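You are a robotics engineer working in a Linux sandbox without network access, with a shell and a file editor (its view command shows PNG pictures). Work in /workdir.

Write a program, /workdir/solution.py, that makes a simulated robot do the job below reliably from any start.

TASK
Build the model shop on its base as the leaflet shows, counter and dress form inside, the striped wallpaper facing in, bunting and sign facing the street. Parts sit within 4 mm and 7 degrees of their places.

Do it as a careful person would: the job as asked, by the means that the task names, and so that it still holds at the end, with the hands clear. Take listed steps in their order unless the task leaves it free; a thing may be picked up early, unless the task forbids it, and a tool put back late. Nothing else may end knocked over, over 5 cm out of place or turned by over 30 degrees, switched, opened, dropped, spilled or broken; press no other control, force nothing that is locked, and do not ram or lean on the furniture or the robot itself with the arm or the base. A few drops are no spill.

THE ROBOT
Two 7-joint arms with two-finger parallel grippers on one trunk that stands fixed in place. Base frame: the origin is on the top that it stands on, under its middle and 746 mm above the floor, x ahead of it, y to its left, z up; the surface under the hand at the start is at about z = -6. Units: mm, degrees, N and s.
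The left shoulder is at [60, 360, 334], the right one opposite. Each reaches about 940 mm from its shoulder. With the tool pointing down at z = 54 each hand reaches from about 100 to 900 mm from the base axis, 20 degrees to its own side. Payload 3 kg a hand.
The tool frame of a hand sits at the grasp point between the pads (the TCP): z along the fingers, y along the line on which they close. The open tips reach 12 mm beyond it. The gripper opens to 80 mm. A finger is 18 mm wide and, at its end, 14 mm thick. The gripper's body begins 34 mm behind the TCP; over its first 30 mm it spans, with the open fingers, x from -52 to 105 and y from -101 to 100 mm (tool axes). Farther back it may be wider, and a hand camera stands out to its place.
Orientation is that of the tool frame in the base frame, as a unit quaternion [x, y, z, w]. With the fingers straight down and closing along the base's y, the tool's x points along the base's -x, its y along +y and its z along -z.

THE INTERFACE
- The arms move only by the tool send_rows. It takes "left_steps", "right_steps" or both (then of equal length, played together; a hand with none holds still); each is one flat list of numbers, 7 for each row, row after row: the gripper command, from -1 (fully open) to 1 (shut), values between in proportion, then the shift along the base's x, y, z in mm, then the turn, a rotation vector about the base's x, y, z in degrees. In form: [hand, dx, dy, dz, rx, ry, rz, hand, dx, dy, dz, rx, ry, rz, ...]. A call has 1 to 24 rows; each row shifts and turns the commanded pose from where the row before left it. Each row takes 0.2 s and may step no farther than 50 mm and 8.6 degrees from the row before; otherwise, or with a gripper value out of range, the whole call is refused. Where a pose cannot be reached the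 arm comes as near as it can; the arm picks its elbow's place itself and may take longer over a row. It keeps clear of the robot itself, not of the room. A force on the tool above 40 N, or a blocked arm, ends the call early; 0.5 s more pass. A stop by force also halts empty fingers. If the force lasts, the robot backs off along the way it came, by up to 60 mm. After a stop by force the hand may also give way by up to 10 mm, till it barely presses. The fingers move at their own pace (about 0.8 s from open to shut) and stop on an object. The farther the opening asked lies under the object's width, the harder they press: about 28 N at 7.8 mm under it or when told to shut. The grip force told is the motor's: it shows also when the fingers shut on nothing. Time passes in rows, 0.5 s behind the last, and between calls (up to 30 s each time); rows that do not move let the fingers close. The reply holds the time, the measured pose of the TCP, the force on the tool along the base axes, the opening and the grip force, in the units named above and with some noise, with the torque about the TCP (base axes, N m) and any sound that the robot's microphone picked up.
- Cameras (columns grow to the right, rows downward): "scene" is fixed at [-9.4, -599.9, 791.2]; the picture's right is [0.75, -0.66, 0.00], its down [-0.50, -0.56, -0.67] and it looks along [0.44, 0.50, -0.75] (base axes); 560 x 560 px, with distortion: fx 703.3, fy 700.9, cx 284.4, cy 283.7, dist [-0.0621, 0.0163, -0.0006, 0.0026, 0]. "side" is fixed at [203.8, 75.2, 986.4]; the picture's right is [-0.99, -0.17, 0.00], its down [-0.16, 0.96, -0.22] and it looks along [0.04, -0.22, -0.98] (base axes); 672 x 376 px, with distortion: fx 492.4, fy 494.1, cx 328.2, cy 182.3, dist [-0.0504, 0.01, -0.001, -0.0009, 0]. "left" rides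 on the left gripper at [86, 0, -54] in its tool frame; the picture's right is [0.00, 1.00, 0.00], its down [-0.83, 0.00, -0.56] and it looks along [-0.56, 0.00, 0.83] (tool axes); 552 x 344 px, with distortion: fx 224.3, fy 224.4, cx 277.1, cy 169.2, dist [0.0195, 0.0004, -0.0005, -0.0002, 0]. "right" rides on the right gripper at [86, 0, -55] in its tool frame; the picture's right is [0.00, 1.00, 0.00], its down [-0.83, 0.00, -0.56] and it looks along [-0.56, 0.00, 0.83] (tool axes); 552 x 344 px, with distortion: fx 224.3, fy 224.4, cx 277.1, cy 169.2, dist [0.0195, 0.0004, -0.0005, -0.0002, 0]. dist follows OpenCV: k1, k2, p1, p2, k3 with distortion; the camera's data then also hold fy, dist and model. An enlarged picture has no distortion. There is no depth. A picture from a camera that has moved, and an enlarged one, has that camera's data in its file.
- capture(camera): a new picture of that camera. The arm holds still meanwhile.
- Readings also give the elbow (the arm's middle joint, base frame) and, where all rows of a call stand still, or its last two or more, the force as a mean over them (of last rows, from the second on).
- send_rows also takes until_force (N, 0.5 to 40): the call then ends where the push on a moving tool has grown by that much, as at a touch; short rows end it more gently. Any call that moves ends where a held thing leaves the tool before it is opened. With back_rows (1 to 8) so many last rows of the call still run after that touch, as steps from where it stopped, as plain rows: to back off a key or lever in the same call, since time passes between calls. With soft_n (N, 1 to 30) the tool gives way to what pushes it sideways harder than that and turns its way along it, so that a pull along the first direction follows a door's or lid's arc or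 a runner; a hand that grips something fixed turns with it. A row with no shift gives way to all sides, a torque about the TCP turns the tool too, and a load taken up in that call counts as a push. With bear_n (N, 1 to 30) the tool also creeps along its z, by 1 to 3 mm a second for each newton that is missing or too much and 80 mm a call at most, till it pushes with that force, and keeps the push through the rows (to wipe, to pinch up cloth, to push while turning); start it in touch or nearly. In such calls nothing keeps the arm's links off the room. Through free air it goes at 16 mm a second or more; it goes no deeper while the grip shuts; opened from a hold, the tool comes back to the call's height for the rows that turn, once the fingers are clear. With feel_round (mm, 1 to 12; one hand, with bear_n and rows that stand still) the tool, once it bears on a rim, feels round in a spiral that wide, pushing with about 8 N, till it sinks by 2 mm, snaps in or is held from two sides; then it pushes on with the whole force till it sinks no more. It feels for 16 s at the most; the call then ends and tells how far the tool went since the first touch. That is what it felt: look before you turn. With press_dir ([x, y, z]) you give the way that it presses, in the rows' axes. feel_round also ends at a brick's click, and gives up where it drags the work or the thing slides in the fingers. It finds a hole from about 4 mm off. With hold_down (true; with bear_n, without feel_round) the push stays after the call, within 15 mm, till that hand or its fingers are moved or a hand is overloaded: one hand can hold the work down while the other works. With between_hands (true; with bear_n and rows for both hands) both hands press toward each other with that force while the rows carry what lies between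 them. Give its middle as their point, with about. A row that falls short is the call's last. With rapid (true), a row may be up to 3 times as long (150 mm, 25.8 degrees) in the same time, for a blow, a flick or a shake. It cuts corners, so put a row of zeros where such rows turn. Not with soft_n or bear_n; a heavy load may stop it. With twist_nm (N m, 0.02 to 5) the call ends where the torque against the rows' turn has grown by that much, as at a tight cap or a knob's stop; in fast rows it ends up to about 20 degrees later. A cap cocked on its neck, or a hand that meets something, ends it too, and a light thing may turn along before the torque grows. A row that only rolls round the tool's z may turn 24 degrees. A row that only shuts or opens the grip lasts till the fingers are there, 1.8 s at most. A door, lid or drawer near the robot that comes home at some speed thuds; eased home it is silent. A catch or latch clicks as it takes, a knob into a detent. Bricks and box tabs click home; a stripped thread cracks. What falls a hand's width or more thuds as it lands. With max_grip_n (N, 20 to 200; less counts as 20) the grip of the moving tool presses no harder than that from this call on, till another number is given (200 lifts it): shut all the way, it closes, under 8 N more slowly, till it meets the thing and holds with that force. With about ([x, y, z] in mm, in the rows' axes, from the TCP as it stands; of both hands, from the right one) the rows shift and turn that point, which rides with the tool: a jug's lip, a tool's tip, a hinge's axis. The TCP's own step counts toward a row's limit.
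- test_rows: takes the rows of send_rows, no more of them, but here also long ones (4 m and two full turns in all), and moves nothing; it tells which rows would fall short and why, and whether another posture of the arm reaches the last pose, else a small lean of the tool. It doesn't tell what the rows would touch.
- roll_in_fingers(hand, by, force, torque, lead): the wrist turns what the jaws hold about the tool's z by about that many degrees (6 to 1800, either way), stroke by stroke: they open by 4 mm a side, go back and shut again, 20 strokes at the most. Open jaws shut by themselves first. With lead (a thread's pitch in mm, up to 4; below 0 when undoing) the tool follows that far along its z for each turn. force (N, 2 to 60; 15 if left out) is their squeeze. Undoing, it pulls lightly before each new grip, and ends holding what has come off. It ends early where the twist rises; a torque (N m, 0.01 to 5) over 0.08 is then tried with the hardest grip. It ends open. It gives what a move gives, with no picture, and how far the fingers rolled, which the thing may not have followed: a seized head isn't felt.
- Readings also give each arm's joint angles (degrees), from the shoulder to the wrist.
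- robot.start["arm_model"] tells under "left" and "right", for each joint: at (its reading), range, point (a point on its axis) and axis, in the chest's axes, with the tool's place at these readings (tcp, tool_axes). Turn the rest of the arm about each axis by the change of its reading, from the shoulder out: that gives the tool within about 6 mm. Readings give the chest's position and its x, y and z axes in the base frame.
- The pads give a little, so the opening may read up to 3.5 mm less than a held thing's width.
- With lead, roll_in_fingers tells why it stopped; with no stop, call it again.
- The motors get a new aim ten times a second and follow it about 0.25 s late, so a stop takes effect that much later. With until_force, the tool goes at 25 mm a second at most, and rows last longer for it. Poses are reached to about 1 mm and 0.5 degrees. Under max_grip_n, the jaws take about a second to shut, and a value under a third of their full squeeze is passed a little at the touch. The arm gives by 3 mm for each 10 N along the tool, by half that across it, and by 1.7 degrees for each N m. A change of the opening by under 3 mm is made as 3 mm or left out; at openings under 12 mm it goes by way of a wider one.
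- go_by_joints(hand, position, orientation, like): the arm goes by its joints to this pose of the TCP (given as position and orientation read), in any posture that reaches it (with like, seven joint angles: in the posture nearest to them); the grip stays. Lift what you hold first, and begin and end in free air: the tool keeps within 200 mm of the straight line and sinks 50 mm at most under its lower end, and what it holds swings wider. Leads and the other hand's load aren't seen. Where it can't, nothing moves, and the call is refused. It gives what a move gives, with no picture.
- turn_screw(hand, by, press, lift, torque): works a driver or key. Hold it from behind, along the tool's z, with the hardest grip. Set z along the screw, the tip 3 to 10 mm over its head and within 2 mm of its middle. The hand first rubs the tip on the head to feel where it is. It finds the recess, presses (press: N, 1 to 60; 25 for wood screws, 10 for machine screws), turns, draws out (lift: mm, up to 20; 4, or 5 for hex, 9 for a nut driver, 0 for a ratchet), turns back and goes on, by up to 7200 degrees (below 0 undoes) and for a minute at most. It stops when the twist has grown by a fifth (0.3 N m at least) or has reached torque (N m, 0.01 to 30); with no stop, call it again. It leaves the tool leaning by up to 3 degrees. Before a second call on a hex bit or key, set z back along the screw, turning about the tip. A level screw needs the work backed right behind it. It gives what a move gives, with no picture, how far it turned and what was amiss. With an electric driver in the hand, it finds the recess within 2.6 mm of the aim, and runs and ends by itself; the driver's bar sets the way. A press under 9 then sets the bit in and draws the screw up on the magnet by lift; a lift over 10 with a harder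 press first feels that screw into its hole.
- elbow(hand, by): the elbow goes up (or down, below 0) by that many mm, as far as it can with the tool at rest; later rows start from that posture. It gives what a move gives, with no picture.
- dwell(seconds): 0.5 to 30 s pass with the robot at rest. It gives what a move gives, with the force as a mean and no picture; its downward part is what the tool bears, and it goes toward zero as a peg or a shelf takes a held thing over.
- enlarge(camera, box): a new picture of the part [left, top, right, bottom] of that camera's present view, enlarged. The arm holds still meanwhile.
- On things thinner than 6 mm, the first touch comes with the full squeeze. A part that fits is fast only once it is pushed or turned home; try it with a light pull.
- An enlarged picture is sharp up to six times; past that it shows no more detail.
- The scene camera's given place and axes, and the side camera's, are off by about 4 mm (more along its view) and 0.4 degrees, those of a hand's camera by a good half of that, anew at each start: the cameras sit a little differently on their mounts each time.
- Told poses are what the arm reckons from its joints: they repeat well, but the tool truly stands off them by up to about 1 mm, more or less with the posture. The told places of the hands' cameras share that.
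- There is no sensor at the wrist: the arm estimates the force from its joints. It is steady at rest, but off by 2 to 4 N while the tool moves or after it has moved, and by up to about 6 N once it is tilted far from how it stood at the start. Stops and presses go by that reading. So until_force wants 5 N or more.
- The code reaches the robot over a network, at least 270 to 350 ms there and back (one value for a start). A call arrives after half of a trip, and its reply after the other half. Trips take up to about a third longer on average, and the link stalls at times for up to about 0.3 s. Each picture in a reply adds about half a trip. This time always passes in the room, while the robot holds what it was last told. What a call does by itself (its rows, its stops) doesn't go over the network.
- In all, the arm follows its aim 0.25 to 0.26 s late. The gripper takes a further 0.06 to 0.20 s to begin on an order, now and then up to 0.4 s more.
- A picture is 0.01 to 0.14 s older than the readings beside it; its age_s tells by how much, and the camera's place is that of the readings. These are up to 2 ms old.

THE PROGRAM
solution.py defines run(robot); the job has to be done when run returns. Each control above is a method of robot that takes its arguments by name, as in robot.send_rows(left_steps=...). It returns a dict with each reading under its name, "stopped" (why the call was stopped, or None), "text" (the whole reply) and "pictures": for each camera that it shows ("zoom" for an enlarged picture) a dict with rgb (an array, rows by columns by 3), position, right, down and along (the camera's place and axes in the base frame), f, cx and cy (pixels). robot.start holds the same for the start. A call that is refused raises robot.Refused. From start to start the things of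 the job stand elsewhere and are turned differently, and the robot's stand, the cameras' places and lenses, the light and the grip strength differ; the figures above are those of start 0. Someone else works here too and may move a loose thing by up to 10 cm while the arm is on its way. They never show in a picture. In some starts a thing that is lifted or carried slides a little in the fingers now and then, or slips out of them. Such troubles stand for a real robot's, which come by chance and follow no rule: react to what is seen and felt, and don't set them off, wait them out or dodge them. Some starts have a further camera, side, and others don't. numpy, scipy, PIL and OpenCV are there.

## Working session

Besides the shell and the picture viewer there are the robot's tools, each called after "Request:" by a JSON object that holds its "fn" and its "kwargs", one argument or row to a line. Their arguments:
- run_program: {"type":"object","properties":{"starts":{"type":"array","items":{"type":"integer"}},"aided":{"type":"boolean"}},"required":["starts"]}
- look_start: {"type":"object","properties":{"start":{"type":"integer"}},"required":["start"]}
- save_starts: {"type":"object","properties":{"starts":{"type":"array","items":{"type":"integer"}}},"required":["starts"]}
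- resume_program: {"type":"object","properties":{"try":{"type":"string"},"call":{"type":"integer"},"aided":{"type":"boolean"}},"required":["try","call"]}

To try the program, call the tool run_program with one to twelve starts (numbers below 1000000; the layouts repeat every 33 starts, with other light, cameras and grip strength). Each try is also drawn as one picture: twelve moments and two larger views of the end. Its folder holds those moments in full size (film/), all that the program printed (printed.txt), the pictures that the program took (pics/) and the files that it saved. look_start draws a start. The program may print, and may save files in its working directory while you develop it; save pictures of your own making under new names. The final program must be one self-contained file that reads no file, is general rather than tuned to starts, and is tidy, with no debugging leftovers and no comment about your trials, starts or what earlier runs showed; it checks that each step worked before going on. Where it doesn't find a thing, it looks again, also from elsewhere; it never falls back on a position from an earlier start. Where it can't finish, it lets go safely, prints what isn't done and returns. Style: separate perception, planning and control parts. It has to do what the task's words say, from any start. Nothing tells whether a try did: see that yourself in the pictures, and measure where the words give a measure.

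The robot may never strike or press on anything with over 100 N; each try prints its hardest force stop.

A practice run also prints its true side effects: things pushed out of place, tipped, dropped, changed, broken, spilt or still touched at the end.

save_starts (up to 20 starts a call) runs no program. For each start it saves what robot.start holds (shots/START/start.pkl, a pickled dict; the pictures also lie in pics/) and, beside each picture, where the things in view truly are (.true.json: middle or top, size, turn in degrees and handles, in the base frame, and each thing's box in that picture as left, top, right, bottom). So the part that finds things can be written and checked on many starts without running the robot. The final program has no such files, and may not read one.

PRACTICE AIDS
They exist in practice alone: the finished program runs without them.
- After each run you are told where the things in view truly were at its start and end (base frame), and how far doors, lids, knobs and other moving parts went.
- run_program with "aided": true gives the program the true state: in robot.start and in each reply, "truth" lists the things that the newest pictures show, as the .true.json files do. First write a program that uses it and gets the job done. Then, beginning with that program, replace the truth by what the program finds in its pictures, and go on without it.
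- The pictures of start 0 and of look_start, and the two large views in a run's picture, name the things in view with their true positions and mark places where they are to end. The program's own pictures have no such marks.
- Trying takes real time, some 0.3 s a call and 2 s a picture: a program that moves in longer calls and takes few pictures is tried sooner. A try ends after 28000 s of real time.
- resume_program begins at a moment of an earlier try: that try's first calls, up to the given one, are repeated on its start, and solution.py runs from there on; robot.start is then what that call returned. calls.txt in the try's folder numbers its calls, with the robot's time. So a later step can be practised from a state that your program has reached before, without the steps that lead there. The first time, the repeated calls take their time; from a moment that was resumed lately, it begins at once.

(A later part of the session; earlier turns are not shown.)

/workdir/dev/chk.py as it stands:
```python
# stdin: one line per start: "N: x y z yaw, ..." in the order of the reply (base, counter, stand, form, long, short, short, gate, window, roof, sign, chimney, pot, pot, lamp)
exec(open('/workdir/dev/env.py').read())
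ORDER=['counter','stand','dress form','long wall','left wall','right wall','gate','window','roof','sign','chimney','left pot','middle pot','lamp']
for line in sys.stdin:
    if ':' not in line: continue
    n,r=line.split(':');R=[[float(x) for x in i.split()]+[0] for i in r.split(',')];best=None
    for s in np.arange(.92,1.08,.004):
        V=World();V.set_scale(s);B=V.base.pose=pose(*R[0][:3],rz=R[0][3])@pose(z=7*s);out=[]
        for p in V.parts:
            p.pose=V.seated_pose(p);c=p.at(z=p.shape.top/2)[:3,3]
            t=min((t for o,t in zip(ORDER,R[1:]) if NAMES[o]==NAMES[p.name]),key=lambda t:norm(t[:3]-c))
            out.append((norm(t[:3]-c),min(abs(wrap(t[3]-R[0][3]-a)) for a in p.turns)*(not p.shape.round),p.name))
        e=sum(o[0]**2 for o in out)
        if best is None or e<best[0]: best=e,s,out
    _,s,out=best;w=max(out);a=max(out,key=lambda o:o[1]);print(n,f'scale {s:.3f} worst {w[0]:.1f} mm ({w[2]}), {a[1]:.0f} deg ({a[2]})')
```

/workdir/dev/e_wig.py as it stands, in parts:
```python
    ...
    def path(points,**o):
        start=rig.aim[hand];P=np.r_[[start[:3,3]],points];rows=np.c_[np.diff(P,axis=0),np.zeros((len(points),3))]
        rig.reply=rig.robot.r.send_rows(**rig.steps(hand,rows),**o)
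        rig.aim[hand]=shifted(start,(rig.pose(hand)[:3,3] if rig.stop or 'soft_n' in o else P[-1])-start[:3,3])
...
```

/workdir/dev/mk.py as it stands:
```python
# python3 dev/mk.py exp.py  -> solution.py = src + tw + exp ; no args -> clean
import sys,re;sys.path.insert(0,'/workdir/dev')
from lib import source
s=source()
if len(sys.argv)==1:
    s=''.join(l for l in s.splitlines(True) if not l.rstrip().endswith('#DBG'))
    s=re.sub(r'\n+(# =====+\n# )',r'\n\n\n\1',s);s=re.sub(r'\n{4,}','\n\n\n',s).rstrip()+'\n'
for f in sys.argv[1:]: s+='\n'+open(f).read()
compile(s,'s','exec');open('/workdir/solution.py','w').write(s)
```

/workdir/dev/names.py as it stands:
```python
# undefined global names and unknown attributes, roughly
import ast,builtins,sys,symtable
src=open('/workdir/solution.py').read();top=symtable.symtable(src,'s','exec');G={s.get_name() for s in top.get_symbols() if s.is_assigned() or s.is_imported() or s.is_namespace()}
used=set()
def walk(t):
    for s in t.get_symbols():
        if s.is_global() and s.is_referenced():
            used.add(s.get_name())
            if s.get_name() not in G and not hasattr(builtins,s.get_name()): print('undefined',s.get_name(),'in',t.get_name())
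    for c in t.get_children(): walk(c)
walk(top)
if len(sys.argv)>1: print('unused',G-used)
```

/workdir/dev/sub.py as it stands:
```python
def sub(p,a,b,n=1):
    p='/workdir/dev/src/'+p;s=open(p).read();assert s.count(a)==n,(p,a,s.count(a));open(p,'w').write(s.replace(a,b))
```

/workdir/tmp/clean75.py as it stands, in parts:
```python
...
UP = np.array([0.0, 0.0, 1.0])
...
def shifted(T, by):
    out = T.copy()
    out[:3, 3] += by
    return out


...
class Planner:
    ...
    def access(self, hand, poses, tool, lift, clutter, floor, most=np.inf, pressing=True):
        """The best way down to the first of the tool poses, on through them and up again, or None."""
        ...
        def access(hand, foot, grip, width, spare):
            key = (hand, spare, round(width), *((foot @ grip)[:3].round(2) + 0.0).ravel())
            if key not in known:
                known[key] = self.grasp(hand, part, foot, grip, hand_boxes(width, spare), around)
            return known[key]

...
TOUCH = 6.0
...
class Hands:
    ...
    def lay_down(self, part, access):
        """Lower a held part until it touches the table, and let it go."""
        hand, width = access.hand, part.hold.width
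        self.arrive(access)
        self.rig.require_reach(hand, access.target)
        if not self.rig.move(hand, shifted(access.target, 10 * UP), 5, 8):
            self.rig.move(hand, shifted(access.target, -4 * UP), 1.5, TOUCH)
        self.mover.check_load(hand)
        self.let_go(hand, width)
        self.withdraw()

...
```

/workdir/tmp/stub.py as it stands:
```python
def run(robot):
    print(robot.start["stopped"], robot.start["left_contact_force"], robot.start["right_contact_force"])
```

View /workdir/tmp/m.png

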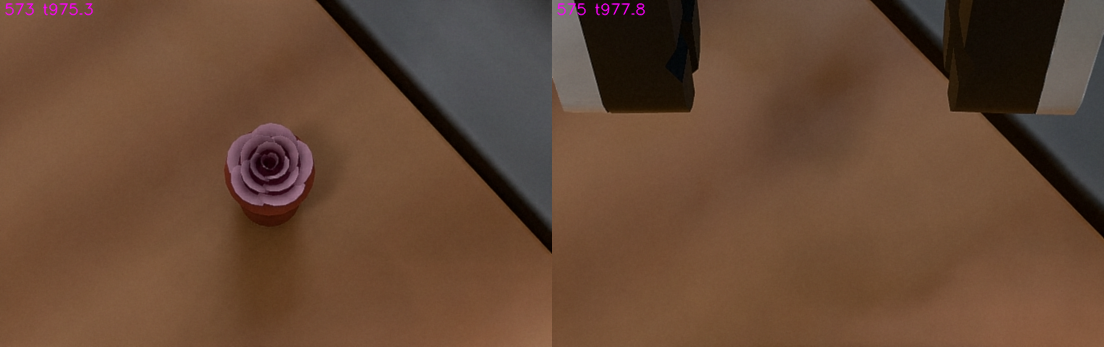

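Request:
{"fn": "resume_program", "kwargs": {
  "try": "076_start244",
  "call": 378
}}

```text
start 244: the program ran to its end; ended at 722 s after 0 calls; force stops 1, the hardest at 55 N; side effects: shop side is still touched; picture: runs/077_start244/film.png
truly, at the start (base frame, mm): shop base middle [321.0, -118.0, 3.0], turned -88.0 degrees; shop counter middle [210.0, -306.0, 12.0], turned -84.0 degrees; dress form stand middle [419.0, 246.0, 18.0], turned 167.0 degrees; dress form middle [168.0, -185.0, 13.0], turned -176.0 degrees; long shop wall middle [411.0, 99.0, 41.0], turned -83.0 degrees; short shop wall middle [270.0, 128.0, 41.0], turned -83.0 degrees; short shop wall middle [326.0, 43.0, 41.0], turned -83.0 degrees; gate panel middle [316.0, 129.0, 41.0], turned -83.0 degrees; window panel middle [366.0, 94.0, 41.0], turned -83.0 degrees; shop roof middle [463.0, -207.0, 5.0], turned 63.0 degrees; shop sign middle [226.0, 113.0, 18.0], turned -83.0 degrees; chimney middle [361.0, -242.0, 12.0], turned 159.0 degrees; rose pot middle [311.0, -247.0, 11.0], turned 108.0 degrees; rose pot middle [273.0, -347.0, 11.0], turned 129.0 degrees; street lamp middle [236.0, 33.0, 44.0], turned -83.0 degrees; shop leaflet middle [669.0, -75.0, 122.0], turned -83.0 degrees
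truly, at the end (base frame, mm): shop base middle [319.0, -120.0, 3.0], turned 169.0 degrees; shop counter middle [343.0, -151.0, 17.0], turned 168.0 degrees; dress form stand middle [287.0, -134.0, 23.0], turned 103.0 degrees; dress form middle [287.0, -133.0, 47.0], turned -143.0 degrees; long shop wall middle [310.0, -166.0, 41.0], turned 169.0 degrees; short shop wall middle [130.0, -31.0, -2.0], turned 33.0 degrees; short shop wall middle [326.0, 43.0, 41.0], turned -83.0 degrees; gate panel middle [316.0, 129.0, 41.0], turned -83.0 degrees; window panel middle [366.0, 94.0, 41.0], turned -83.0 degrees; shop roof middle [491.0, -210.0, 5.0], turned 93.0 degrees; shop sign middle [226.0, 113.0, 18.0], turned -83.0 degrees; chimney middle [361.0, -242.0, 12.0], turned 159.0 degrees; rose pot middle [311.0, -247.0, 11.0], turned 108.0 degrees; rose pot middle [273.0, -347.0, 11.0], turned 129.0 degrees; street lamp middle [236.0, 33.0, 44.0], turned -83.0 degrees; wall rack middle [321.0, 88.0, 3.0], turned -83.0 degrees
stopped in row 10 (right hand): the force on the tool passed its limit at 55 N (the readings are from after the stop); the commanded pose is now the measured one [-0.5, -0.4, -1.8] [3.0, -0.9, -1.3]
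```

```bash
cd /workdir; cp solution.py tmp/stub.py; cp tmp/clean75.py solution.py
```

```text
(no output)
```

```bash
cd /workdir; cat > solution.py <<'E'
def run(robot):
    print(robot.start["right_joint angles"], robot.start["right_position"])
    r = robot.send_rows(right_steps=[1, 0, 0, -14 / 24, 0, 0, 0] * 24, until_force=6)
    print(r["stopped"], r["right_position"], r["right_contact_force"])
E
grep -n "def leverage" -A14 dev/src/40_kin.py
```

```text
66:def leverage(joints):
67-    """How long the joints' levers are against a push from below; the shorter, the harder the hand meets things."""
68-    frames = link_frames("right", joints)
69-    return norm(np.cross(frames[..., 1:8, :3, 2], frames[..., 8:, :3, 3] - frames[..., 1:8, :3, 3])[..., 2])
70-
71-
72-def postures(hand, T, wrist_angles=np.arange(-204.0, 119.0, 6.0)):
73-    """All postures within the joint limits that put the tool at T, one row each."""
74-    flange = (MIRROR @ T @ MIRROR if hand == "left" else T) @ inverse(FLANGE_TO_TCP)
75-    q7, bend, flip = (g.ravel() for g in np.meshgrid(np.radians(wrist_angles), [1, -1], [1, -1]))
76-    c7, s7 = np.cos(q7)[:, None], np.sin(q7)[:, None]
77-    x6, y6 = c7 * flange[:3, 0] - s7 * flange[:3, 1], -flange[:3, 2]
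78-    reach = flange[:3, 3] - 88 * x6 - PEDESTAL - 334 * UP
79-    upper, fore = np.hypot(316, 82.5), np.hypot(384, 82.5)
80-    with np.errstate(invalid="ignore", divide="ignore"):
```

Request:
{"fn": "resume_program", "kwargs": {
  "try": "076_start244",
  "call": 377
}}

```text
start 244: the program ran to its end; ended at 724 s after 1 calls; force stops 0; side effects: shop side is still touched; picture: runs/078_start244/film.png
truly, at the start (base frame, mm): shop base middle [321.0, -118.0, 3.0], turned -88.0 degrees; shop counter middle [210.0, -306.0, 12.0], turned -84.0 degrees; dress form stand middle [419.0, 246.0, 18.0], turned 167.0 degrees; dress form middle [168.0, -185.0, 13.0], turned -176.0 degrees; long shop wall middle [411.0, 99.0, 41.0], turned -83.0 degrees; short shop wall middle [270.0, 128.0, 41.0], turned -83.0 degrees; short shop wall middle [326.0, 43.0, 41.0], turned -83.0 degrees; gate panel middle [316.0, 129.0, 41.0], turned -83.0 degrees; window panel middle [366.0, 94.0, 41.0], turned -83.0 degrees; shop roof middle [463.0, -207.0, 5.0], turned 63.0 degrees; shop sign middle [226.0, 113.0, 18.0], turned -83.0 degrees; chimney middle [361.0, -242.0, 12.0], turned 159.0 degrees; rose pot middle [311.0, -247.0, 11.0], turned 108.0 degrees; rose pot middle [273.0, -347.0, 11.0], turned 129.0 degrees; street lamp middle [236.0, 33.0, 44.0], turned -83.0 degrees; shop leaflet middle [669.0, -75.0, 122.0], turned -83.0 degrees
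truly, at the end (base frame, mm): shop base middle [319.0, -120.0, 3.0], turned 169.0 degrees; shop counter middle [343.0, -151.0, 17.0], turned 168.0 degrees; dress form stand middle [287.0, -134.0, 23.0], turned 103.0 degrees; dress form middle [287.0, -133.0, 47.0], turned -143.0 degrees; long shop wall middle [310.0, -166.0, 41.0], turned 169.0 degrees; short shop wall middle [130.0, -31.0, -2.0], turned 33.0 degrees; short shop wall middle [326.0, 43.0, 41.0], turned -83.0 degrees; gate panel middle [316.0, 129.0, 41.0], turned -83.0 degrees; window panel middle [366.0, 94.0, 41.0], turned -83.0 degrees; shop roof middle [491.0, -210.0, 5.0], turned 93.0 degrees; shop sign middle [226.0, 113.0, 18.0], turned -83.0 degrees; chimney middle [361.0, -242.0, 12.0], turned 159.0 degrees; rose pot middle [311.0, -247.0, 11.0], turned 108.0 degrees; rose pot middle [273.0, -347.0, 11.0], turned 129.0 degrees; street lamp middle [236.0, 33.0, 44.0], turned -83.0 degrees; wall rack middle [321.0, 88.0, 3.0], turned -83.0 degrees
[57.6, 19.1, 7.2, 158.6, -40.0, 3.4, 71.7] [154.4, -20.6, 19.3]
stopped in row 22 (right hand): the force on the tool changed by as much as was asked; the commanded pose now lies on the row's line, as far along as the tool got [154.4, -20.8, 8.2] [0.0, -0.5, 0.0]
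```

```bash
cd /workdir; cp tmp/clean75.py solution.py
```

```text
(no output)
```

```bash
cd /workdir; python3 - <<'E'
import sys;sys.path.insert(0,'/workdir/dev')
from sub import sub
sub('75_hands.py','shifted(access.target, -4 * UP), 1.5, TOUCH)','shifted(access.target, -4 * UP), 0.6, TOUCH)')
E
python3 dev/mk.py; python3 dev/names.py; cp solution.py tmp/clean79.py; rm -rf dev/src_bak79; cp -r dev/src dev/src_bak79; diff tmp/clean75.py solution.py; ls runs | sed 's/.*start//' | sort -un | awk '$1>=249' | tr '\n' ' '
```

```text
2606c2606
<             self.rig.move(hand, shifted(access.target, -4 * UP), 1.5, TOUCH)
---
>             self.rig.move(hand, shifted(access.target, -4 * UP), 0.6, TOUCH)
249 254 
```

Request:
{"fn": "run_program", "kwargs": {
  "starts": [250,251,252,253,255,256]
}}

```text
start 250: the program ran to its end; ended at 1195 s after 739 calls; force stops 0; side effects: none; picture: runs/079_start250/film.png
truly, at the start (base frame, mm): shop base middle [286.0, -427.0, 4.0], turned -97.0 degrees; shop counter middle [442.0, -527.0, 13.0], turned 58.0 degrees; dress form stand middle [157.0, -490.0, 19.0], turned -179.0 degrees; dress form middle [250.0, -581.0, 13.0], turned 39.0 degrees; long shop wall middle [348.0, -198.0, 41.0], turned -106.0 degrees; short shop wall middle [232.0, -120.0, 41.0], turned -106.0 degrees; short shop wall middle [250.0, -217.0, 41.0], turned -106.0 degrees; gate panel middle [273.0, -136.0, 41.0], turned -106.0 degrees; window panel middle [305.0, -186.0, 41.0], turned -106.0 degrees; shop roof middle [412.0, -402.0, 6.0], turned -98.0 degrees; shop sign middle [186.0, -117.0, 19.0], turned -106.0 degrees; chimney middle [487.0, -511.0, 13.0], turned 132.0 degrees; rose pot middle [152.0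, -540.0, 12.0], turned 54.0 degrees; rose pot middle [485.0, -186.0, 12.0], turned 104.0 degrees; street lamp middle [165.0, -193.0, 44.0], turned -106.0 degrees; pearl stud middle [457.0, 91.0, 6.0], turned 90.0 degrees
truly, at the end (base frame, mm): shop base middle [360.0, -354.0, 4.0], turned -170.0 degrees; shop counter middle [393.0, -374.0, 18.0], turned 9.0 degrees; dress form stand middle [336.0, -378.0, 24.0], turned -138.0 degrees; dress form middle [336.0, -378.0, 47.0], turned 88.0 degrees; long shop wall middle [368.0, -399.0, 41.0], turned -170.0 degrees; short shop wall middle [435.0, -362.0, 41.0], turned 100.0 degrees; short shop wall middle [293.0, -387.0, 41.0], turned -80.0 degrees; gate panel middle [406.0, -342.0, 41.0], turned -170.0 degrees; window panel middle [332.0, -355.0, 41.0], turned -170.0 degrees; shop roof middle [364.0, -374.0, 84.0], turned -170.0 degrees; shop sign middle [373.0, -357.0, 100.0], turned -170.0 degrees; chimney middle [313.0, -393.0, 100.0], turned 10.0 degrees; rose pot middle [430.0, -305.0, 17.0], turned -176.0 degrees; rose pot middle [371.0, -316.0, 17.0], turned 77.0 degrees; street lamp middle [278.0, -330.0, 44.0], turned -35.0 degrees; book page middle [205.0, -746.0, 10.0], turned -90.0 degrees

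start 251: the program ran to its end; ended at 1020 s after 602 calls; force stops 0; side effects: none; picture: runs/079_start251/film.png
truly, at the start (base frame, mm): shop base middle [223.0, -132.0, -2.0], turned 48.0 degrees; shop counter middle [390.0, -273.0, 6.0], turned 153.0 degrees; dress form stand middle [411.0, -160.0, 12.0], turned -166.0 degrees; dress form middle [311.0, -334.0, 7.0], turned -179.0 degrees; long shop wall middle [371.0, 140.0, 34.0], turned -89.0 degrees; short shop wall middle [240.0, 182.0, 34.0], turned -89.0 degrees; short shop wall middle [284.0, 96.0, 34.0], turned -89.0 degrees; gate panel middle [283.0, 178.0, 34.0], turned -89.0 degrees; window panel middle [327.0, 140.0, 34.0], turned -89.0 degrees; shop roof middle [420.0, -45.0, 0.0], turned -77.0 degrees; shop sign middle [196.0, 172.0, 12.0], turned -89.0 degrees; chimney middle [364.0, -135.0, 7.0], turned -75.0 degrees; rose pot middle [173.0, -278.0, 6.0], turned -4.0 degrees; rose pot middle [438.0, -195.0, 6.0], turned 80.0 degrees; street lamp middle [197.0, 95.0, 37.0], turned -89.0 degrees; book page middle [452.0, -489.0, 5.0], turned -84.0 degrees
truly, at the end (base frame, mm): shop base middle [223.0, -133.0, -2.0], turned 48.0 degrees; shop counter middle [185.0, -138.0, 11.0], turned 48.0 degrees; dress form stand middle [227.0, -100.0, 17.0], turned -118.0 degrees; dress form middle [227.0, -100.0, 40.0], turned -161.0 degrees; long shop wall middle [190.0, -102.0, 34.0], turned 48.0 degrees; short shop wall middle [161.0, -171.0, 34.0], turned -42.0 degrees; short shop wall middle [255.0, -66.0, 34.0], turned 138.0 degrees; gate panel middle [195.0, -169.0, 34.0], turned 48.0 degrees; window panel middle [244.0, -115.0, 34.0], turned 48.0 degrees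; shop roof middle [208.0, -119.0, 76.0], turned 48.0 degrees; shop sign middle [212.0, -138.0, 92.0], turned 49.0 degrees; chimney middle [236.0, -73.0, 92.0], turned -42.0 degrees; rose pot middle [199.0, -212.0, 11.0], turned -85.0 degrees; rose pot middle [238.0, -169.0, 11.0], turned -31.0 degrees; street lamp middle [301.0, -101.0, 37.0], turned -132.0 degrees; spacer strip middle [286.0, -740.0, 3.0], turned 6.0 degrees

start 252: the program ran to its end; ended at 1082 s after 636 calls; force stops 0; side effects: none; picture: runs/079_start252/film.png
truly, at the start (base frame, mm): shop base middle [341.0, -132.0, 6.0], turned -94.0 degrees; shop counter middle [236.0, -204.0, 15.0], turned -125.0 degrees; dress form stand middle [448.0, -131.0, 21.0], turned 136.0 degrees; dress form middle [380.0, -356.0, 15.0], turned 25.0 degrees; long shop wall middle [458.0, 115.0, 44.0], turned -77.0 degrees; short shop wall middle [315.0, 128.0, 44.0], turned -77.0 degrees; short shop wall middle [380.0, 50.0, 44.0], turned -77.0 degrees; gate panel middle [361.0, 134.0, 44.0], turned -77.0 degrees; window panel middle [414.0, 105.0, 44.0], turned -77.0 degrees; shop roof middle [472.0, -244.0, 8.0], turned -88.0 degrees; shop sign middle [273.0, 108.0, 21.0], turned -77.0 degrees; chimney middle [523.0, -51.0, 15.0], turned -61.0 degrees; rose pot middle [351.0, -274.0, 14.0], turned -53.0 degrees; rose pot middle [186.0, -185.0, 14.0], turned -76.0 degrees; street lamp middle [292.0, 30.0, 47.0], turned -77.0 degrees; shop leaflet middle [651.0, -56.0, 125.0], turned -86.0 degrees
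truly, at the end (base frame, mm): shop base middle [315.0, -136.0, 6.0], turned 163.0 degrees; shop counter middle [336.0, -170.0, 20.0], turned 163.0 degrees; dress form stand middle [282.0, -147.0, 26.0], turned 58.0 degrees; dress form middle [282.0, -147.0, 50.0], turned -6.0 degrees; long shop wall middle [301.0, -181.0, 44.0], turned 163.0 degrees; short shop wall middle [379.0, -179.0, 44.0], turned 73.0 degrees; short shop wall middle [238.0, -136.0, 44.0], turned -107.0 degrees; gate panel middle [362.0, -147.0, 44.0], turned 163.0 degrees; window panel middle [289.0, -125.0, 44.0], turned 163.0 degrees; shop roof middle [309.0, -157.0, 88.0], turned 163.0 degrees; shop sign middle [325.0, -145.0, 105.0], turned 163.0 degrees; chimney middle [252.0, -150.0, 104.0], turned 163.0 degrees; rose pot middle [342.0, -106.0, 19.0], turned 42.0 degrees; rose pot middle [401.0, -124.0, 19.0], turned -163.0 degrees; street lamp middle [250.0, -76.0, 47.0], turned -17.0 degrees; spacer strip middle [286.0, -724.0, 10.0], turned 5.0 degrees

start 253: the program ran to its end; ended at 1126 s after 650 calls; force stops 0; side effects: none; picture: runs/079_start253/film.png
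truly, at the start (base frame, mm): shop base middle [310.0, -141.0, 3.0], turned -97.0 degrees; shop counter middle [206.0, -102.0, 11.0], turned -32.0 degrees; dress form stand middle [216.0, 45.0, 17.0], turned 150.0 degrees; dress form middle [356.0, -285.0, 12.0], turned -157.0 degrees; long shop wall middle [465.0, 105.0, 39.0], turned -95.0 degrees; short shop wall middle [343.0, 159.0, 39.0], turned -95.0 degrees; short shop wall middle [377.0, 71.0, 39.0], turned -95.0 degrees; gate panel middle [384.0, 150.0, 39.0], turned -95.0 degrees; window panel middle [423.0, 109.0, 39.0], turned -95.0 degrees; shop roof middle [488.0, -141.0, 5.0], turned -84.0 degrees; shop sign middle [299.0, 154.0, 17.0], turned -95.0 degrees; chimney middle [302.0, -321.0, 12.0], turned -117.0 degrees; rose pot middle [190.0, -156.0, 11.0], turned -133.0 degrees; rose pot middle [418.0, -140.0, 11.0], turned 74.0 degrees; street lamp middle [292.0, 79.0, 41.0], turned -95.0 degrees; shop leaflet middle [637.0, -143.0, 123.0], turned -86.0 degrees
truly, at the end (base frame, mm): shop base middle [309.0, -42.0, 3.0], turned -170.0 degrees; shop counter middle [341.0, -61.0, 16.0], turned 9.0 degrees; dress form stand middle [286.0, -65.0, 22.0], turned 72.0 degrees; dress form middle [286.0, -65.0, 44.0], turned -124.0 degrees; long shop wall middle [316.0, -86.0, 39.0], turned -170.0 degrees; short shop wall middle [380.0, -51.0, 38.0], turned 100.0 degrees; short shop wall middle [245.0, -74.0, 38.0], turned -80.0 degrees; gate panel middle [353.0, -30.0, 38.0], turned -170.0 degrees; window panel middle [282.0, -43.0, 38.0], turned -170.0 degrees; shop roof middle [312.0, -63.0, 79.0], turned -170.0 degrees; shop sign middle [320.0, -46.0, 95.0], turned -170.0 degrees; chimney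 middle [262.0, -81.0, 94.0], turned -170.0 degrees; rose pot middle [375.0, 4.0, 15.0], turned 31.0 degrees; rose pot middle [319.0, -6.0, 15.0], turned -156.0 degrees; street lamp middle [230.0, -19.0, 41.0], turned -155.0 degrees; spacer strip middle [222.0, -708.0, 8.0], turned 2.0 degrees

start 255: the program ran to its end; ended at 1540 s after 879 calls; force stops 0; side effects: none; picture: runs/079_start255/film.png
truly, at the start (base frame, mm): shop base middle [301.0, -247.0, 6.0], turned -89.0 degrees; shop counter middle [73.0, -219.0, 15.0], turned -146.0 degrees; dress form stand middle [485.0, -210.0, 21.0], turned 161.0 degrees; dress form middle [329.0, -404.0, 16.0], turned -125.0 degrees; long shop wall middle [458.0, 30.0, 45.0], turned -75.0 degrees; short shop wall middle [311.0, 38.0, 45.0], turned -75.0 degrees; short shop wall middle [381.0, -39.0, 45.0], turned -75.0 degrees; gate panel middle [357.0, 45.0, 45.0], turned -75.0 degrees; window panel middle [413.0, 18.0, 45.0], turned -75.0 degrees; shop roof middle [467.0, -327.0, 8.0], turned 44.0 degrees; shop sign middle [269.0, 16.0, 21.0], turned -75.0 degrees; chimney middle [147.0, -494.0, 16.0], turned 146.0 degrees; rose pot middle [191.0, -168.0, 15.0], turned 65.0 degrees; rose pot middle [150.0, -450.0, 15.0], turned 163.0 degrees; street lamp middle [291.0, -64.0, 48.0], turned -75.0 degrees; shop leaflet middle [667.0, -277.0, 122.0], turned -90.0 degrees
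truly, at the end (base frame, mm): shop base middle [374.0, -272.0, 6.0], turned -133.0 degrees; shop counter middle [415.0, -267.0, 20.0], turned 47.0 degrees; dress form stand middle [370.0, -307.0, 27.0], turned -162.0 degrees; dress form middle [370.0, -307.0, 52.0], turned -161.0 degrees; long shop wall middle [410.0, -305.0, 45.0], turned -133.0 degrees; short shop wall middle [442.0, -232.0, 45.0], turned 137.0 degrees; short shop wall middle [339.0, -342.0, 45.0], turned -43.0 degrees; gate panel middle [406.0, -233.0, 45.0], turned -133.0 degrees; window panel middle [352.0, -290.0, 45.0], turned -133.0 degrees; shop roof middle [391.0, -287.0, 90.0], turned -132.0 degrees; shop sign middle [387.0, -267.0, 107.0], turned -133.0 degrees; chimney middle [360.0, -335.0, 107.0], turned 137.0 degrees; rose pot middle [401.0, -187.0, 20.0], turned -152.0 degrees; rose pot middle [359.0, -233.0, 20.0], turned 2.0 degrees; street lamp middle [291.0, -304.0, 48.0], turned 2.0 degrees; spacer strip middle [194.0, -713.0, 11.0], turned 0.0 degrees

start 256: the program ran to its end; ended at 1011 s after 628 calls; force stops 0; side effects: none; picture: runs/079_start256/film.png
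truly, at the start (base frame, mm): shop base middle [165.0, -135.0, 6.0], turned 173.0 degrees; shop counter middle [257.0, -370.0, 14.0], turned -67.0 degrees; dress form stand middle [460.0, -277.0, 20.0], turned -119.0 degrees; dress form middle [328.0, -267.0, 15.0], turned -174.0 degrees; long shop wall middle [406.0, 88.0, 41.0], turned -92.0 degrees; short shop wall middle [281.0, 134.0, 41.0], turned -92.0 degrees; short shop wall middle [320.0, 49.0, 41.0], turned -92.0 degrees; gate panel middle [323.0, 128.0, 41.0], turned -92.0 degrees; window panel middle [364.0, 89.0, 41.0], turned -92.0 degrees; shop roof middle [422.0, -123.0, 8.0], turned 7.0 degrees; shop sign middle [239.0, 126.0, 20.0], turned -92.0 degrees; chimney middle [358.0, -338.0, 14.0], turned -170.0 degrees; rose pot middle [252.0, -283.0, 14.0], turned 33.0 degrees; rose pot middle [307.0, -325.0, 14.0], turned 90.0 degrees; street lamp middle [236.0, 51.0, 44.0], turned -92.0 degrees; shop leaflet middle [675.0, -78.0, 129.0], turned -87.0 degrees
truly, at the end (base frame, mm): shop base middle [166.0, -134.0, 6.0], turned 174.0 degrees; shop counter middle [191.0, -161.0, 19.0], turned 174.0 degrees; dress form stand middle [138.0, -150.0, 24.0], turned -135.0 degrees; dress form middle [137.0, -150.0, 47.0], turned 150.0 degrees; long shop wall middle [161.0, -178.0, 41.0], turned 174.0 degrees; short shop wall middle [231.0, -162.0, 41.0], turned 83.0 degrees; short shop wall middle [96.0, -147.0, 41.0], turned -96.0 degrees; gate panel middle [210.0, -136.0, 41.0], turned 174.0 degrees; window panel middle [140.0, -128.0, 41.0], turned 174.0 degrees; shop roof middle [163.0, -154.0, 81.0], turned 173.0 degrees; shop sign middle [176.0, -140.0, 97.0], turned 174.0 degrees; chimney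 middle [111.0, -157.0, 96.0], turned -96.0 degrees; rose pot middle [186.0, -102.0, 18.0], turned 108.0 degrees; rose pot middle [241.0, -108.0, 18.0], turned 99.0 degrees; street lamp middle [97.0, -91.0, 44.0], turned -97.0 degrees; spacer strip middle [224.0, -723.0, 11.0], turned 3.0 degrees
```

```bash
cd /workdir; cat runs/079_*/printed.txt; python3 dev/chk.py <<'E' | tee tmp/chk79.txt
250: 360 -354 4 -170,393 -374 18 9,336 -378 24 -138,336 -378 47 88,368 -399 41 -170,435 -362 41 100,293 -387 41 -80,406 -342 41 -170,332 -355 41 -170,364 -374 84 -170,373 -357 100 -170,313 -393 100 10,430 -305 17 -176,371 -316 17 77,278 -330 44 -35
251: 223 -133 -2 48,185 -138 11 48,227 -100 17 -118,227 -100 40 -161,190 -102 34 48,161 -171 34 -42,255 -66 34 138,195 -169 34 48,244 -115 34 48,208 -119 76 48,212 -138 92 49,236 -73 92 -42,199 -212 11 -85,238 -169 11 -31,301 -101 37 -132
252: 315 -136 6 163,336 -170 20 163,282 -147 26 58,282 -147 50 -6,301 -181 44 163,379 -179 44 73,238 -136 44 -107,362 -147 44 163,289 -125 44 163,309 -157 88 163,325 -145 105 163,252 -150 104 163,342 -106 19 42,401 -124 19 -163,250 -76 47 -17
253: 309 -42 3 -170,341 -61 16 9,286 -65 22 72,286 -65 44 -124,316 -86 39 -170,380 -51 38 100,245 -74 38 -80,353 -30 38 -170,282 -43 38 -170,312 -63 79 -170,320 -46 95 -170,262 -81 94 -170,375 4 15 31,319 -6 15 -156,230 -19 41 -155
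255: 374 -272 6 -133,415 -267 20 47,370 -307 27 -162,370 -307 52 -161,410 -305 45 -133,442 -232 45 137,339 -342 45 -43,406 -233 45 -133,352 -290 45 -133,391 -287 90 -132,387 -267 107 -133,360 -335 107 137,401 -187 20 -152,359 -233 20 2,291 -304 48 2
256: 166 -134 6 174,191 -161 19 174,138 -150 24 -135,137 -150 47 150,161 -178 41 174,231 -162 41 83,96 -147 41 -96,210 -136 41 174,140 -128 41 174,163 -154 81 173,176 -140 97 174,111 -157 96 -96,186 -102 18 108,241 -108 18 99,97 -91 44 -97
E
```

```text
250 scale 0.984 worst 1.7 mm (chimney), 1 deg (counter)
251 scale 0.964 worst 1.1 mm (sign), 1 deg (sign)
252 scale 1.008 worst 1.5 mm (middle pot), 0 deg (counter)
253 scale 0.940 worst 1.5 mm (gate), 1 deg (counter)
255 scale 1.032 worst 1.3 mm (chimney), 1 deg (roof)
256 scale 0.928 worst 1.7 mm (chimney), 1 deg (left wall)
```

Request:
{"fn": "run_program", "kwargs": {
  "starts": [257,258,259,260,261,262]
}}

```text
start 257: the program ran to its end; ended at 1170 s after 698 calls; force stops 0; side effects: none; picture: runs/080_start257/film.png
truly, at the start (base frame, mm): shop base middle [180.0, -155.0, 3.0], turned -75.0 degrees; shop counter middle [321.0, -336.0, 12.0], turned -125.0 degrees; dress form stand middle [476.0, -111.0, 18.0], turned 5.0 degrees; dress form middle [315.0, -147.0, 13.0], turned -99.0 degrees; long shop wall middle [430.0, 97.0, 42.0], turned -76.0 degrees; short shop wall middle [285.0, 109.0, 42.0], turned -76.0 degrees; short shop wall middle [352.0, 30.0, 42.0], turned -76.0 degrees; gate panel middle [331.0, 115.0, 42.0], turned -76.0 degrees; window panel middle [385.0, 86.0, 42.0], turned -76.0 degrees; shop roof middle [473.0, -276.0, 5.0], turned 84.0 degrees; shop sign middle [242.0, 88.0, 18.0], turned -76.0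 degrees; chimney middle [320.0, -90.0, 12.0], turned 19.0 degrees; rose pot middle [342.0, -258.0, 11.0], turned -95.0 degrees; rose pot middle [163.0, -318.0, 11.0], turned 176.0 degrees; street lamp middle [262.0, 8.0, 45.0], turned -76.0 degrees; shop leaflet middle [641.0, -240.0, 123.0], turned -94.0 degrees
truly, at the end (base frame, mm): shop base middle [176.0, -130.0, 3.0], turned 169.0 degrees; shop counter middle [201.0, -162.0, 17.0], turned 168.0 degrees; dress form stand middle [143.0, -145.0, 23.0], turned -60.0 degrees; dress form middle [143.0, -145.0, 48.0], turned -129.0 degrees; long shop wall middle [166.0, -178.0, 42.0], turned 169.0 degrees; short shop wall middle [245.0, -167.0, 42.0], turned 79.0 degrees; short shop wall middle [98.0, -138.0, 42.0], turned -101.0 degrees; gate panel middle [225.0, -137.0, 42.0], turned 169.0 degrees; window panel middle [148.0, -121.0, 42.0], turned 169.0 degrees; shop roof middle [172.0, -152.0, 86.0], turned 169.0 degrees; shop sign middle [187.0, -138.0, 103.0], turned 169.0 degrees; chimney middle [114.0, -151.0, 103.0], turned 79.0 degrees; rose pot middle [201.0, -97.0, 16.0], turned -13.0 degrees; rose pot middle [261.0, -109.0, 16.0], turned -90.0 degrees; street lamp middle [105.0, -76.0, 45.0], turned -146.0 degrees; book back board middle [279.0, -740.0, 19.0], turned -95.0 degrees

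start 258: the program ran to its end; ended at 1130 s after 679 calls; force stops 0; side effects: none; picture: runs/080_start258/film.png
truly, at the start (base frame, mm): shop base middle [285.0, -164.0, 6.0], turned -94.0 degrees; shop counter middle [245.0, -387.0, 15.0], turned 135.0 degrees; dress form stand middle [362.0, -387.0, 21.0], turned -66.0 degrees; dress form middle [411.0, -290.0, 15.0], turned -42.0 degrees; long shop wall middle [461.0, 22.0, 44.0], turned -118.0 degrees; short shop wall middle [361.0, 128.0, 44.0], turned -118.0 degrees; short shop wall middle [358.0, 25.0, 44.0], turned -118.0 degrees; gate panel middle [399.0, 102.0, 44.0], turned -118.0 degrees; window panel middle [421.0, 44.0, 44.0], turned -118.0 degrees; shop roof middle [448.0, -174.0, 8.0], turned 147.0 degrees; shop sign middle [316.0, 141.0, 21.0], turned -118.0 degrees; chimney middle [202.0, -314.0, 15.0], turned -103.0 degrees; rose pot middle [172.0, -155.0, 14.0], turned 53.0 degrees; rose pot middle [179.0, -96.0, 14.0], turned 54.0 degrees; street lamp middle [277.0, 69.0, 47.0], turned -118.0 degrees; book page middle [352.0, -551.0, 12.0], turned -94.0 degrees
truly, at the end (base frame, mm): shop base middle [335.0, -187.0, 6.0], turned -166.0 degrees; shop counter middle [372.0, -206.0, 20.0], turned 14.0 degrees; dress form stand middle [312.0, -214.0, 26.0], turned -108.0 degrees; dress form middle [312.0, -215.0, 51.0], turned 5.0 degrees; long shop wall middle [347.0, -234.0, 44.0], turned -166.0 degrees; short shop wall middle [414.0, -192.0, 44.0], turned 104.0 degrees; short shop wall middle [268.0, -227.0, 44.0], turned -76.0 degrees; gate panel middle [383.0, -173.0, 44.0], turned -166.0 degrees; window panel middle [307.0, -191.0, 44.0], turned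 -166.0 degrees; shop roof middle [340.0, -209.0, 89.0], turned -166.0 degrees; shop sign middle [348.0, -190.0, 106.0], turned -166.0 degrees; chimney middle [288.0, -232.0, 105.0], turned -166.0 degrees; rose pot middle [404.0, -133.0, 19.0], turned 39.0 degrees; rose pot middle [345.0, -147.0, 19.0], turned 74.0 degrees; street lamp middle [248.0, -168.0, 47.0], turned -166.0 degrees; book back board middle [291.0, -737.0, 22.0], turned -94.0 degrees

start 259: the program ran to its end; ended at 1482 s after 857 calls; force stops 0; side effects: none; picture: runs/080_start259/film.png
truly, at the start (base frame, mm): shop base middle [239.0, -374.0, 1.0], turned 173.0 degrees; shop counter middle [460.0, -564.0, 10.0], turned 145.0 degrees; dress form stand middle [112.0, -154.0, 16.0], turned 155.0 degrees; dress form middle [250.0, -269.0, 10.0], turned -25.0 degrees; long shop wall middle [478.0, -133.0, 39.0], turned -114.0 degrees; short shop wall middle [371.0, -36.0, 39.0], turned -114.0 degrees; short shop wall middle [375.0, -138.0, 39.0], turned -114.0 degrees; gate panel middle [410.0, -59.0, 39.0], turned -114.0 degrees; window panel middle [436.0, -115.0, 39.0], turned -114.0 degrees; shop roof middle [367.0, -267.0, 3.0], turned -7.0 degrees; shop sign middle [325.0, -27.0, 16.0], turned -114.0 degrees; rose pot middle [329.0, -514.0, 9.0], turned -120.0 degrees; rose pot middle [374.0, -336.0, 9.0], turned 131.0 degrees; street lamp middle [292.0, -101.0, 42.0], turned -114.0 degrees; rose leaflet middle [705.0, 203.0, 123.0], turned -95.0 degrees; shop leaflet middle [641.0, -353.0, 123.0], turned -100.0 degrees
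truly, at the end (base frame, mm): shop base middle [263.0, -224.0, 1.0], turned 161.0 degrees; shop counter middle [283.0, -259.0, 15.0], turned -20.0 degrees; dress form stand middle [229.0, -234.0, 21.0], turned 135.0 degrees; dress form middle [229.0, -234.0, 46.0], turned 12.0 degrees; long shop wall middle [247.0, -269.0, 39.0], turned 161.0 degrees; short shop wall middle [325.0, -270.0, 39.0], turned 71.0 degrees; short shop wall middle [185.0, -220.0, 39.0], turned -109.0 degrees; gate panel middle [310.0, -237.0, 39.0], turned 161.0 degrees; window panel middle [237.0, -211.0, 39.0], turned 161.0 degrees; shop roof middle [254.0, -244.0, 83.0], turned 160.0 degrees; shop sign middle [271.0, -233.0, 100.0], turned 161.0 degrees; chimney middle [198.0, -235.0, 100.0], turned -19.0 degrees; rose pot middle [292.0, -195.0, 14.0], turned -49.0 degrees; rose pot middle [350.0, -216.0, 14.0], turned 165.0 degrees; street lamp middle [200.0, -161.0, 42.0], turned -20.0 degrees; book cover middle [262.0, -711.0, 7.0], turned -95.0 degrees

start 260: the program ran to its end; ended at 1026 s after 604 calls; force stops 0; side effects: none; picture: runs/080_start260/film.png
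truly, at the start (base frame, mm): shop base middle [315.0, -215.0, 5.0], turned -93.0 degrees; shop counter middle [375.0, -363.0, 15.0], turned 35.0 degrees; dress form stand middle [157.0, 108.0, 21.0], turned -174.0 degrees; dress form middle [247.0, -376.0, 15.0], turned 146.0 degrees; long shop wall middle [456.0, -18.0, 46.0], turned -94.0 degrees; short shop wall middle [315.0, 40.0, 46.0], turned -94.0 degrees; short shop wall middle [357.0, -59.0, 46.0], turned -94.0 degrees; gate panel middle [363.0, 32.0, 46.0], turned -94.0 degrees; window panel middle [408.0, -14.0, 46.0], turned -94.0 degrees; shop roof middle [445.0, -236.0, 7.0], turned -91.0 degrees; shop sign middle [267.0, 33.0, 21.0], turned -94.0 degrees; chimney middle [495.0, -123.0, 15.0], turned -143.0 degrees; rose pot middle [469.0, -358.0, 14.0], turned 1.0 degrees; rose pot middle [501.0, -77.0, 14.0], turned 82.0 degrees; street lamp middle [261.0, -52.0, 49.0], turned -94.0 degrees; book page middle [363.0, -610.0, 11.0], turned -94.0 degrees
truly, at the end (base frame, mm): shop base middle [315.0, -214.0, 5.0], turned -93.0 degrees; shop counter middle [345.0, -184.0, 20.0], turned 87.0 degrees; dress form stand middle [335.0, -245.0, 26.0], turned 70.0 degrees; dress form middle [335.0, -245.0, 52.0], turned 141.0 degrees; long shop wall middle [366.0, -217.0, 46.0], turned -93.0 degrees; short shop wall middle [335.0, -293.0, 46.0], turned -3.0 degrees; gate panel middle [315.0, -163.0, 46.0], turned -93.0 degrees; window panel middle [311.0, -244.0, 46.0], turned -94.0 degrees; shop roof middle [339.0, -216.0, 92.0], turned -93.0 degrees; shop sign middle [323.0, -202.0, 110.0], turned -93.0 degrees; chimney middle [346.0, -275.0, 109.0], turned 87.0 degrees; rose pot middle [278.0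, -192.0, 19.0], turned 82.0 degrees; rose pot middle [282.0, -129.0, 19.0], turned 86.0 degrees; street lamp middle [270.0, -294.0, 49.0], turned 27.0 degrees; spacer strip middle [162.0, -699.0, 9.0], turned -4.0 degrees; spacer strip middle [159.0, -742.0, 9.0], turned -4.0 degrees

start 261: the program ran to its end; ended at 1243 s after 718 calls; force stops 0; side effects: none; picture: runs/080_start261/film.png
truly, at the start (base frame, mm): shop base middle [329.0, -118.0, 2.0], turned -75.0 degrees; shop counter middle [210.0, -9.0, 10.0], turned 69.0 degrees; dress form stand middle [191.0, 120.0, 17.0], turned -31.0 degrees; dress form middle [141.0, -105.0, 11.0], turned -159.0 degrees; long shop wall middle [516.0, 159.0, 40.0], turned -69.0 degrees; short shop wall middle [372.0, 153.0, 40.0], turned -69.0 degrees; short shop wall middle [447.0, 84.0, 40.0], turned -69.0 degrees; gate panel middle [416.0, 165.0, 40.0], turned -69.0 degrees; window panel middle [473.0, 143.0, 40.0], turned -69.0 degrees; shop roof middle [500.0, -268.0, 4.0], turned -90.0 degrees; shop sign middle [332.0, 127.0, 17.0], turned -69.0 degrees; chimney middle [455.0, -37.0, 11.0], turned 156.0 degrees; rose pot middle [361.0, -270.0, 10.0], turned -27.0 degrees; rose pot middle [415.0, -337.0, 10.0], turned 129.0 degrees; street lamp middle [361.0, 51.0, 43.0], turned -69.0 degrees; book page middle [449.0, -487.0, 7.0], turned -87.0 degrees
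truly, at the end (base frame, mm): shop base middle [330.0, -94.0, 2.0], turned 12.0 degrees; shop counter middle [295.0, -74.0, 16.0], turned -168.0 degrees; dress form stand middle [353.0, -68.0, 22.0], turned -62.0 degrees; dress form middle [353.0, -68.0, 46.0], turned -123.0 degrees; long shop wall middle [320.0, -47.0, 40.0], turned 12.0 degrees; short shop wall middle [253.0, -87.0, 40.0], turned -79.0 degrees; short shop wall middle [398.0, -57.0, 40.0], turned 102.0 degrees; gate panel middle [283.0, -107.0, 40.0], turned 12.0 degrees; window panel middle [359.0, -91.0, 40.0], turned 12.0 degrees; shop roof middle [326.0, -71.0, 84.0], turned 12.0 degrees; shop sign middle [317.0, -90.0, 101.0], turned 12.0 degrees; chimney middle [378.0, -50.0, 100.0], turned -168.0 degrees; rose pot middle [320.0, -133.0, 15.0], turned -157.0 degrees; rose pot middle [260.0, -146.0, 15.0], turned -25.0 degrees; street lamp middle [415.0, -115.0, 43.0], turned -124.0 degrees; spacer strip middle [264.0, -731.0, 6.0], turned 3.0 degrees

start 262: the program ran to its end; ended at 1104 s after 652 calls; force stops 0; side effects: none; picture: runs/080_start262/film.png
truly, at the start (base frame, mm): shop base middle [283.0, -195.0, 6.0], turned -103.0 degrees; shop counter middle [126.0, -58.0, 15.0], turned 55.0 degrees; dress form stand middle [426.0, -313.0, 21.0], turned 117.0 degrees; dress form middle [166.0, -253.0, 15.0], turned -80.0 degrees; long shop wall middle [372.0, 47.0, 45.0], turned -107.0 degrees; short shop wall middle [252.0, 133.0, 45.0], turned -107.0 degrees; short shop wall middle [269.0, 30.0, 45.0], turned -107.0 degrees; gate panel middle [295.0, 114.0, 45.0], turned -107.0 degrees; window panel middle [328.0, 61.0, 45.0], turned -107.0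 degrees; shop roof middle [459.0, -217.0, 8.0], turned -3.0 degrees; shop sign middle [204.0, 137.0, 21.0], turned -107.0 degrees; chimney middle [184.0, -328.0, 15.0], turned 14.0 degrees; rose pot middle [423.0, -364.0, 14.0], turned -90.0 degrees; rose pot middle [352.0, -342.0, 14.0], turned -8.0 degrees; street lamp middle [180.0, 57.0, 48.0], turned -107.0 degrees; shop leaflet middle [658.0, -241.0, 130.0], turned -94.0 degrees
truly, at the end (base frame, mm): shop base middle [332.0, -172.0, 6.0], turned -162.0 degrees; shop counter middle [370.0, -188.0, 20.0], turned 18.0 degrees; dress form stand middle [311.0, -201.0, 26.0], turned 120.0 degrees; dress form middle [311.0, -201.0, 51.0], turned -68.0 degrees; long shop wall middle [347.0, -219.0, 45.0], turned -162.0 degrees; short shop wall middle [411.0, -170.0, 45.0], turned 108.0 degrees; short shop wall middle [266.0, -217.0, 45.0], turned -72.0 degrees; gate panel middle [379.0, -154.0, 45.0], turned -162.0 degrees; window panel middle [303.0, -177.0, 45.0], turned -162.0 degrees; shop roof middle [339.0, -193.0, 90.0], turned -162.0 degrees; shop sign middle [346.0, -173.0, 107.0], turned -163.0 degrees; chimney middle [288.0, -220.0, 107.0], turned 18.0 degrees; rose pot middle [338.0, -130.0, 19.0], turned -63.0 degrees; rose pot middle [398.0, -112.0, 19.0], turned 71.0 degrees; street lamp middle [243.0, -159.0, 48.0], turned 153.0 degrees; book back board middle [291.0, -738.0, 21.0], turned -94.0 degrees
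```

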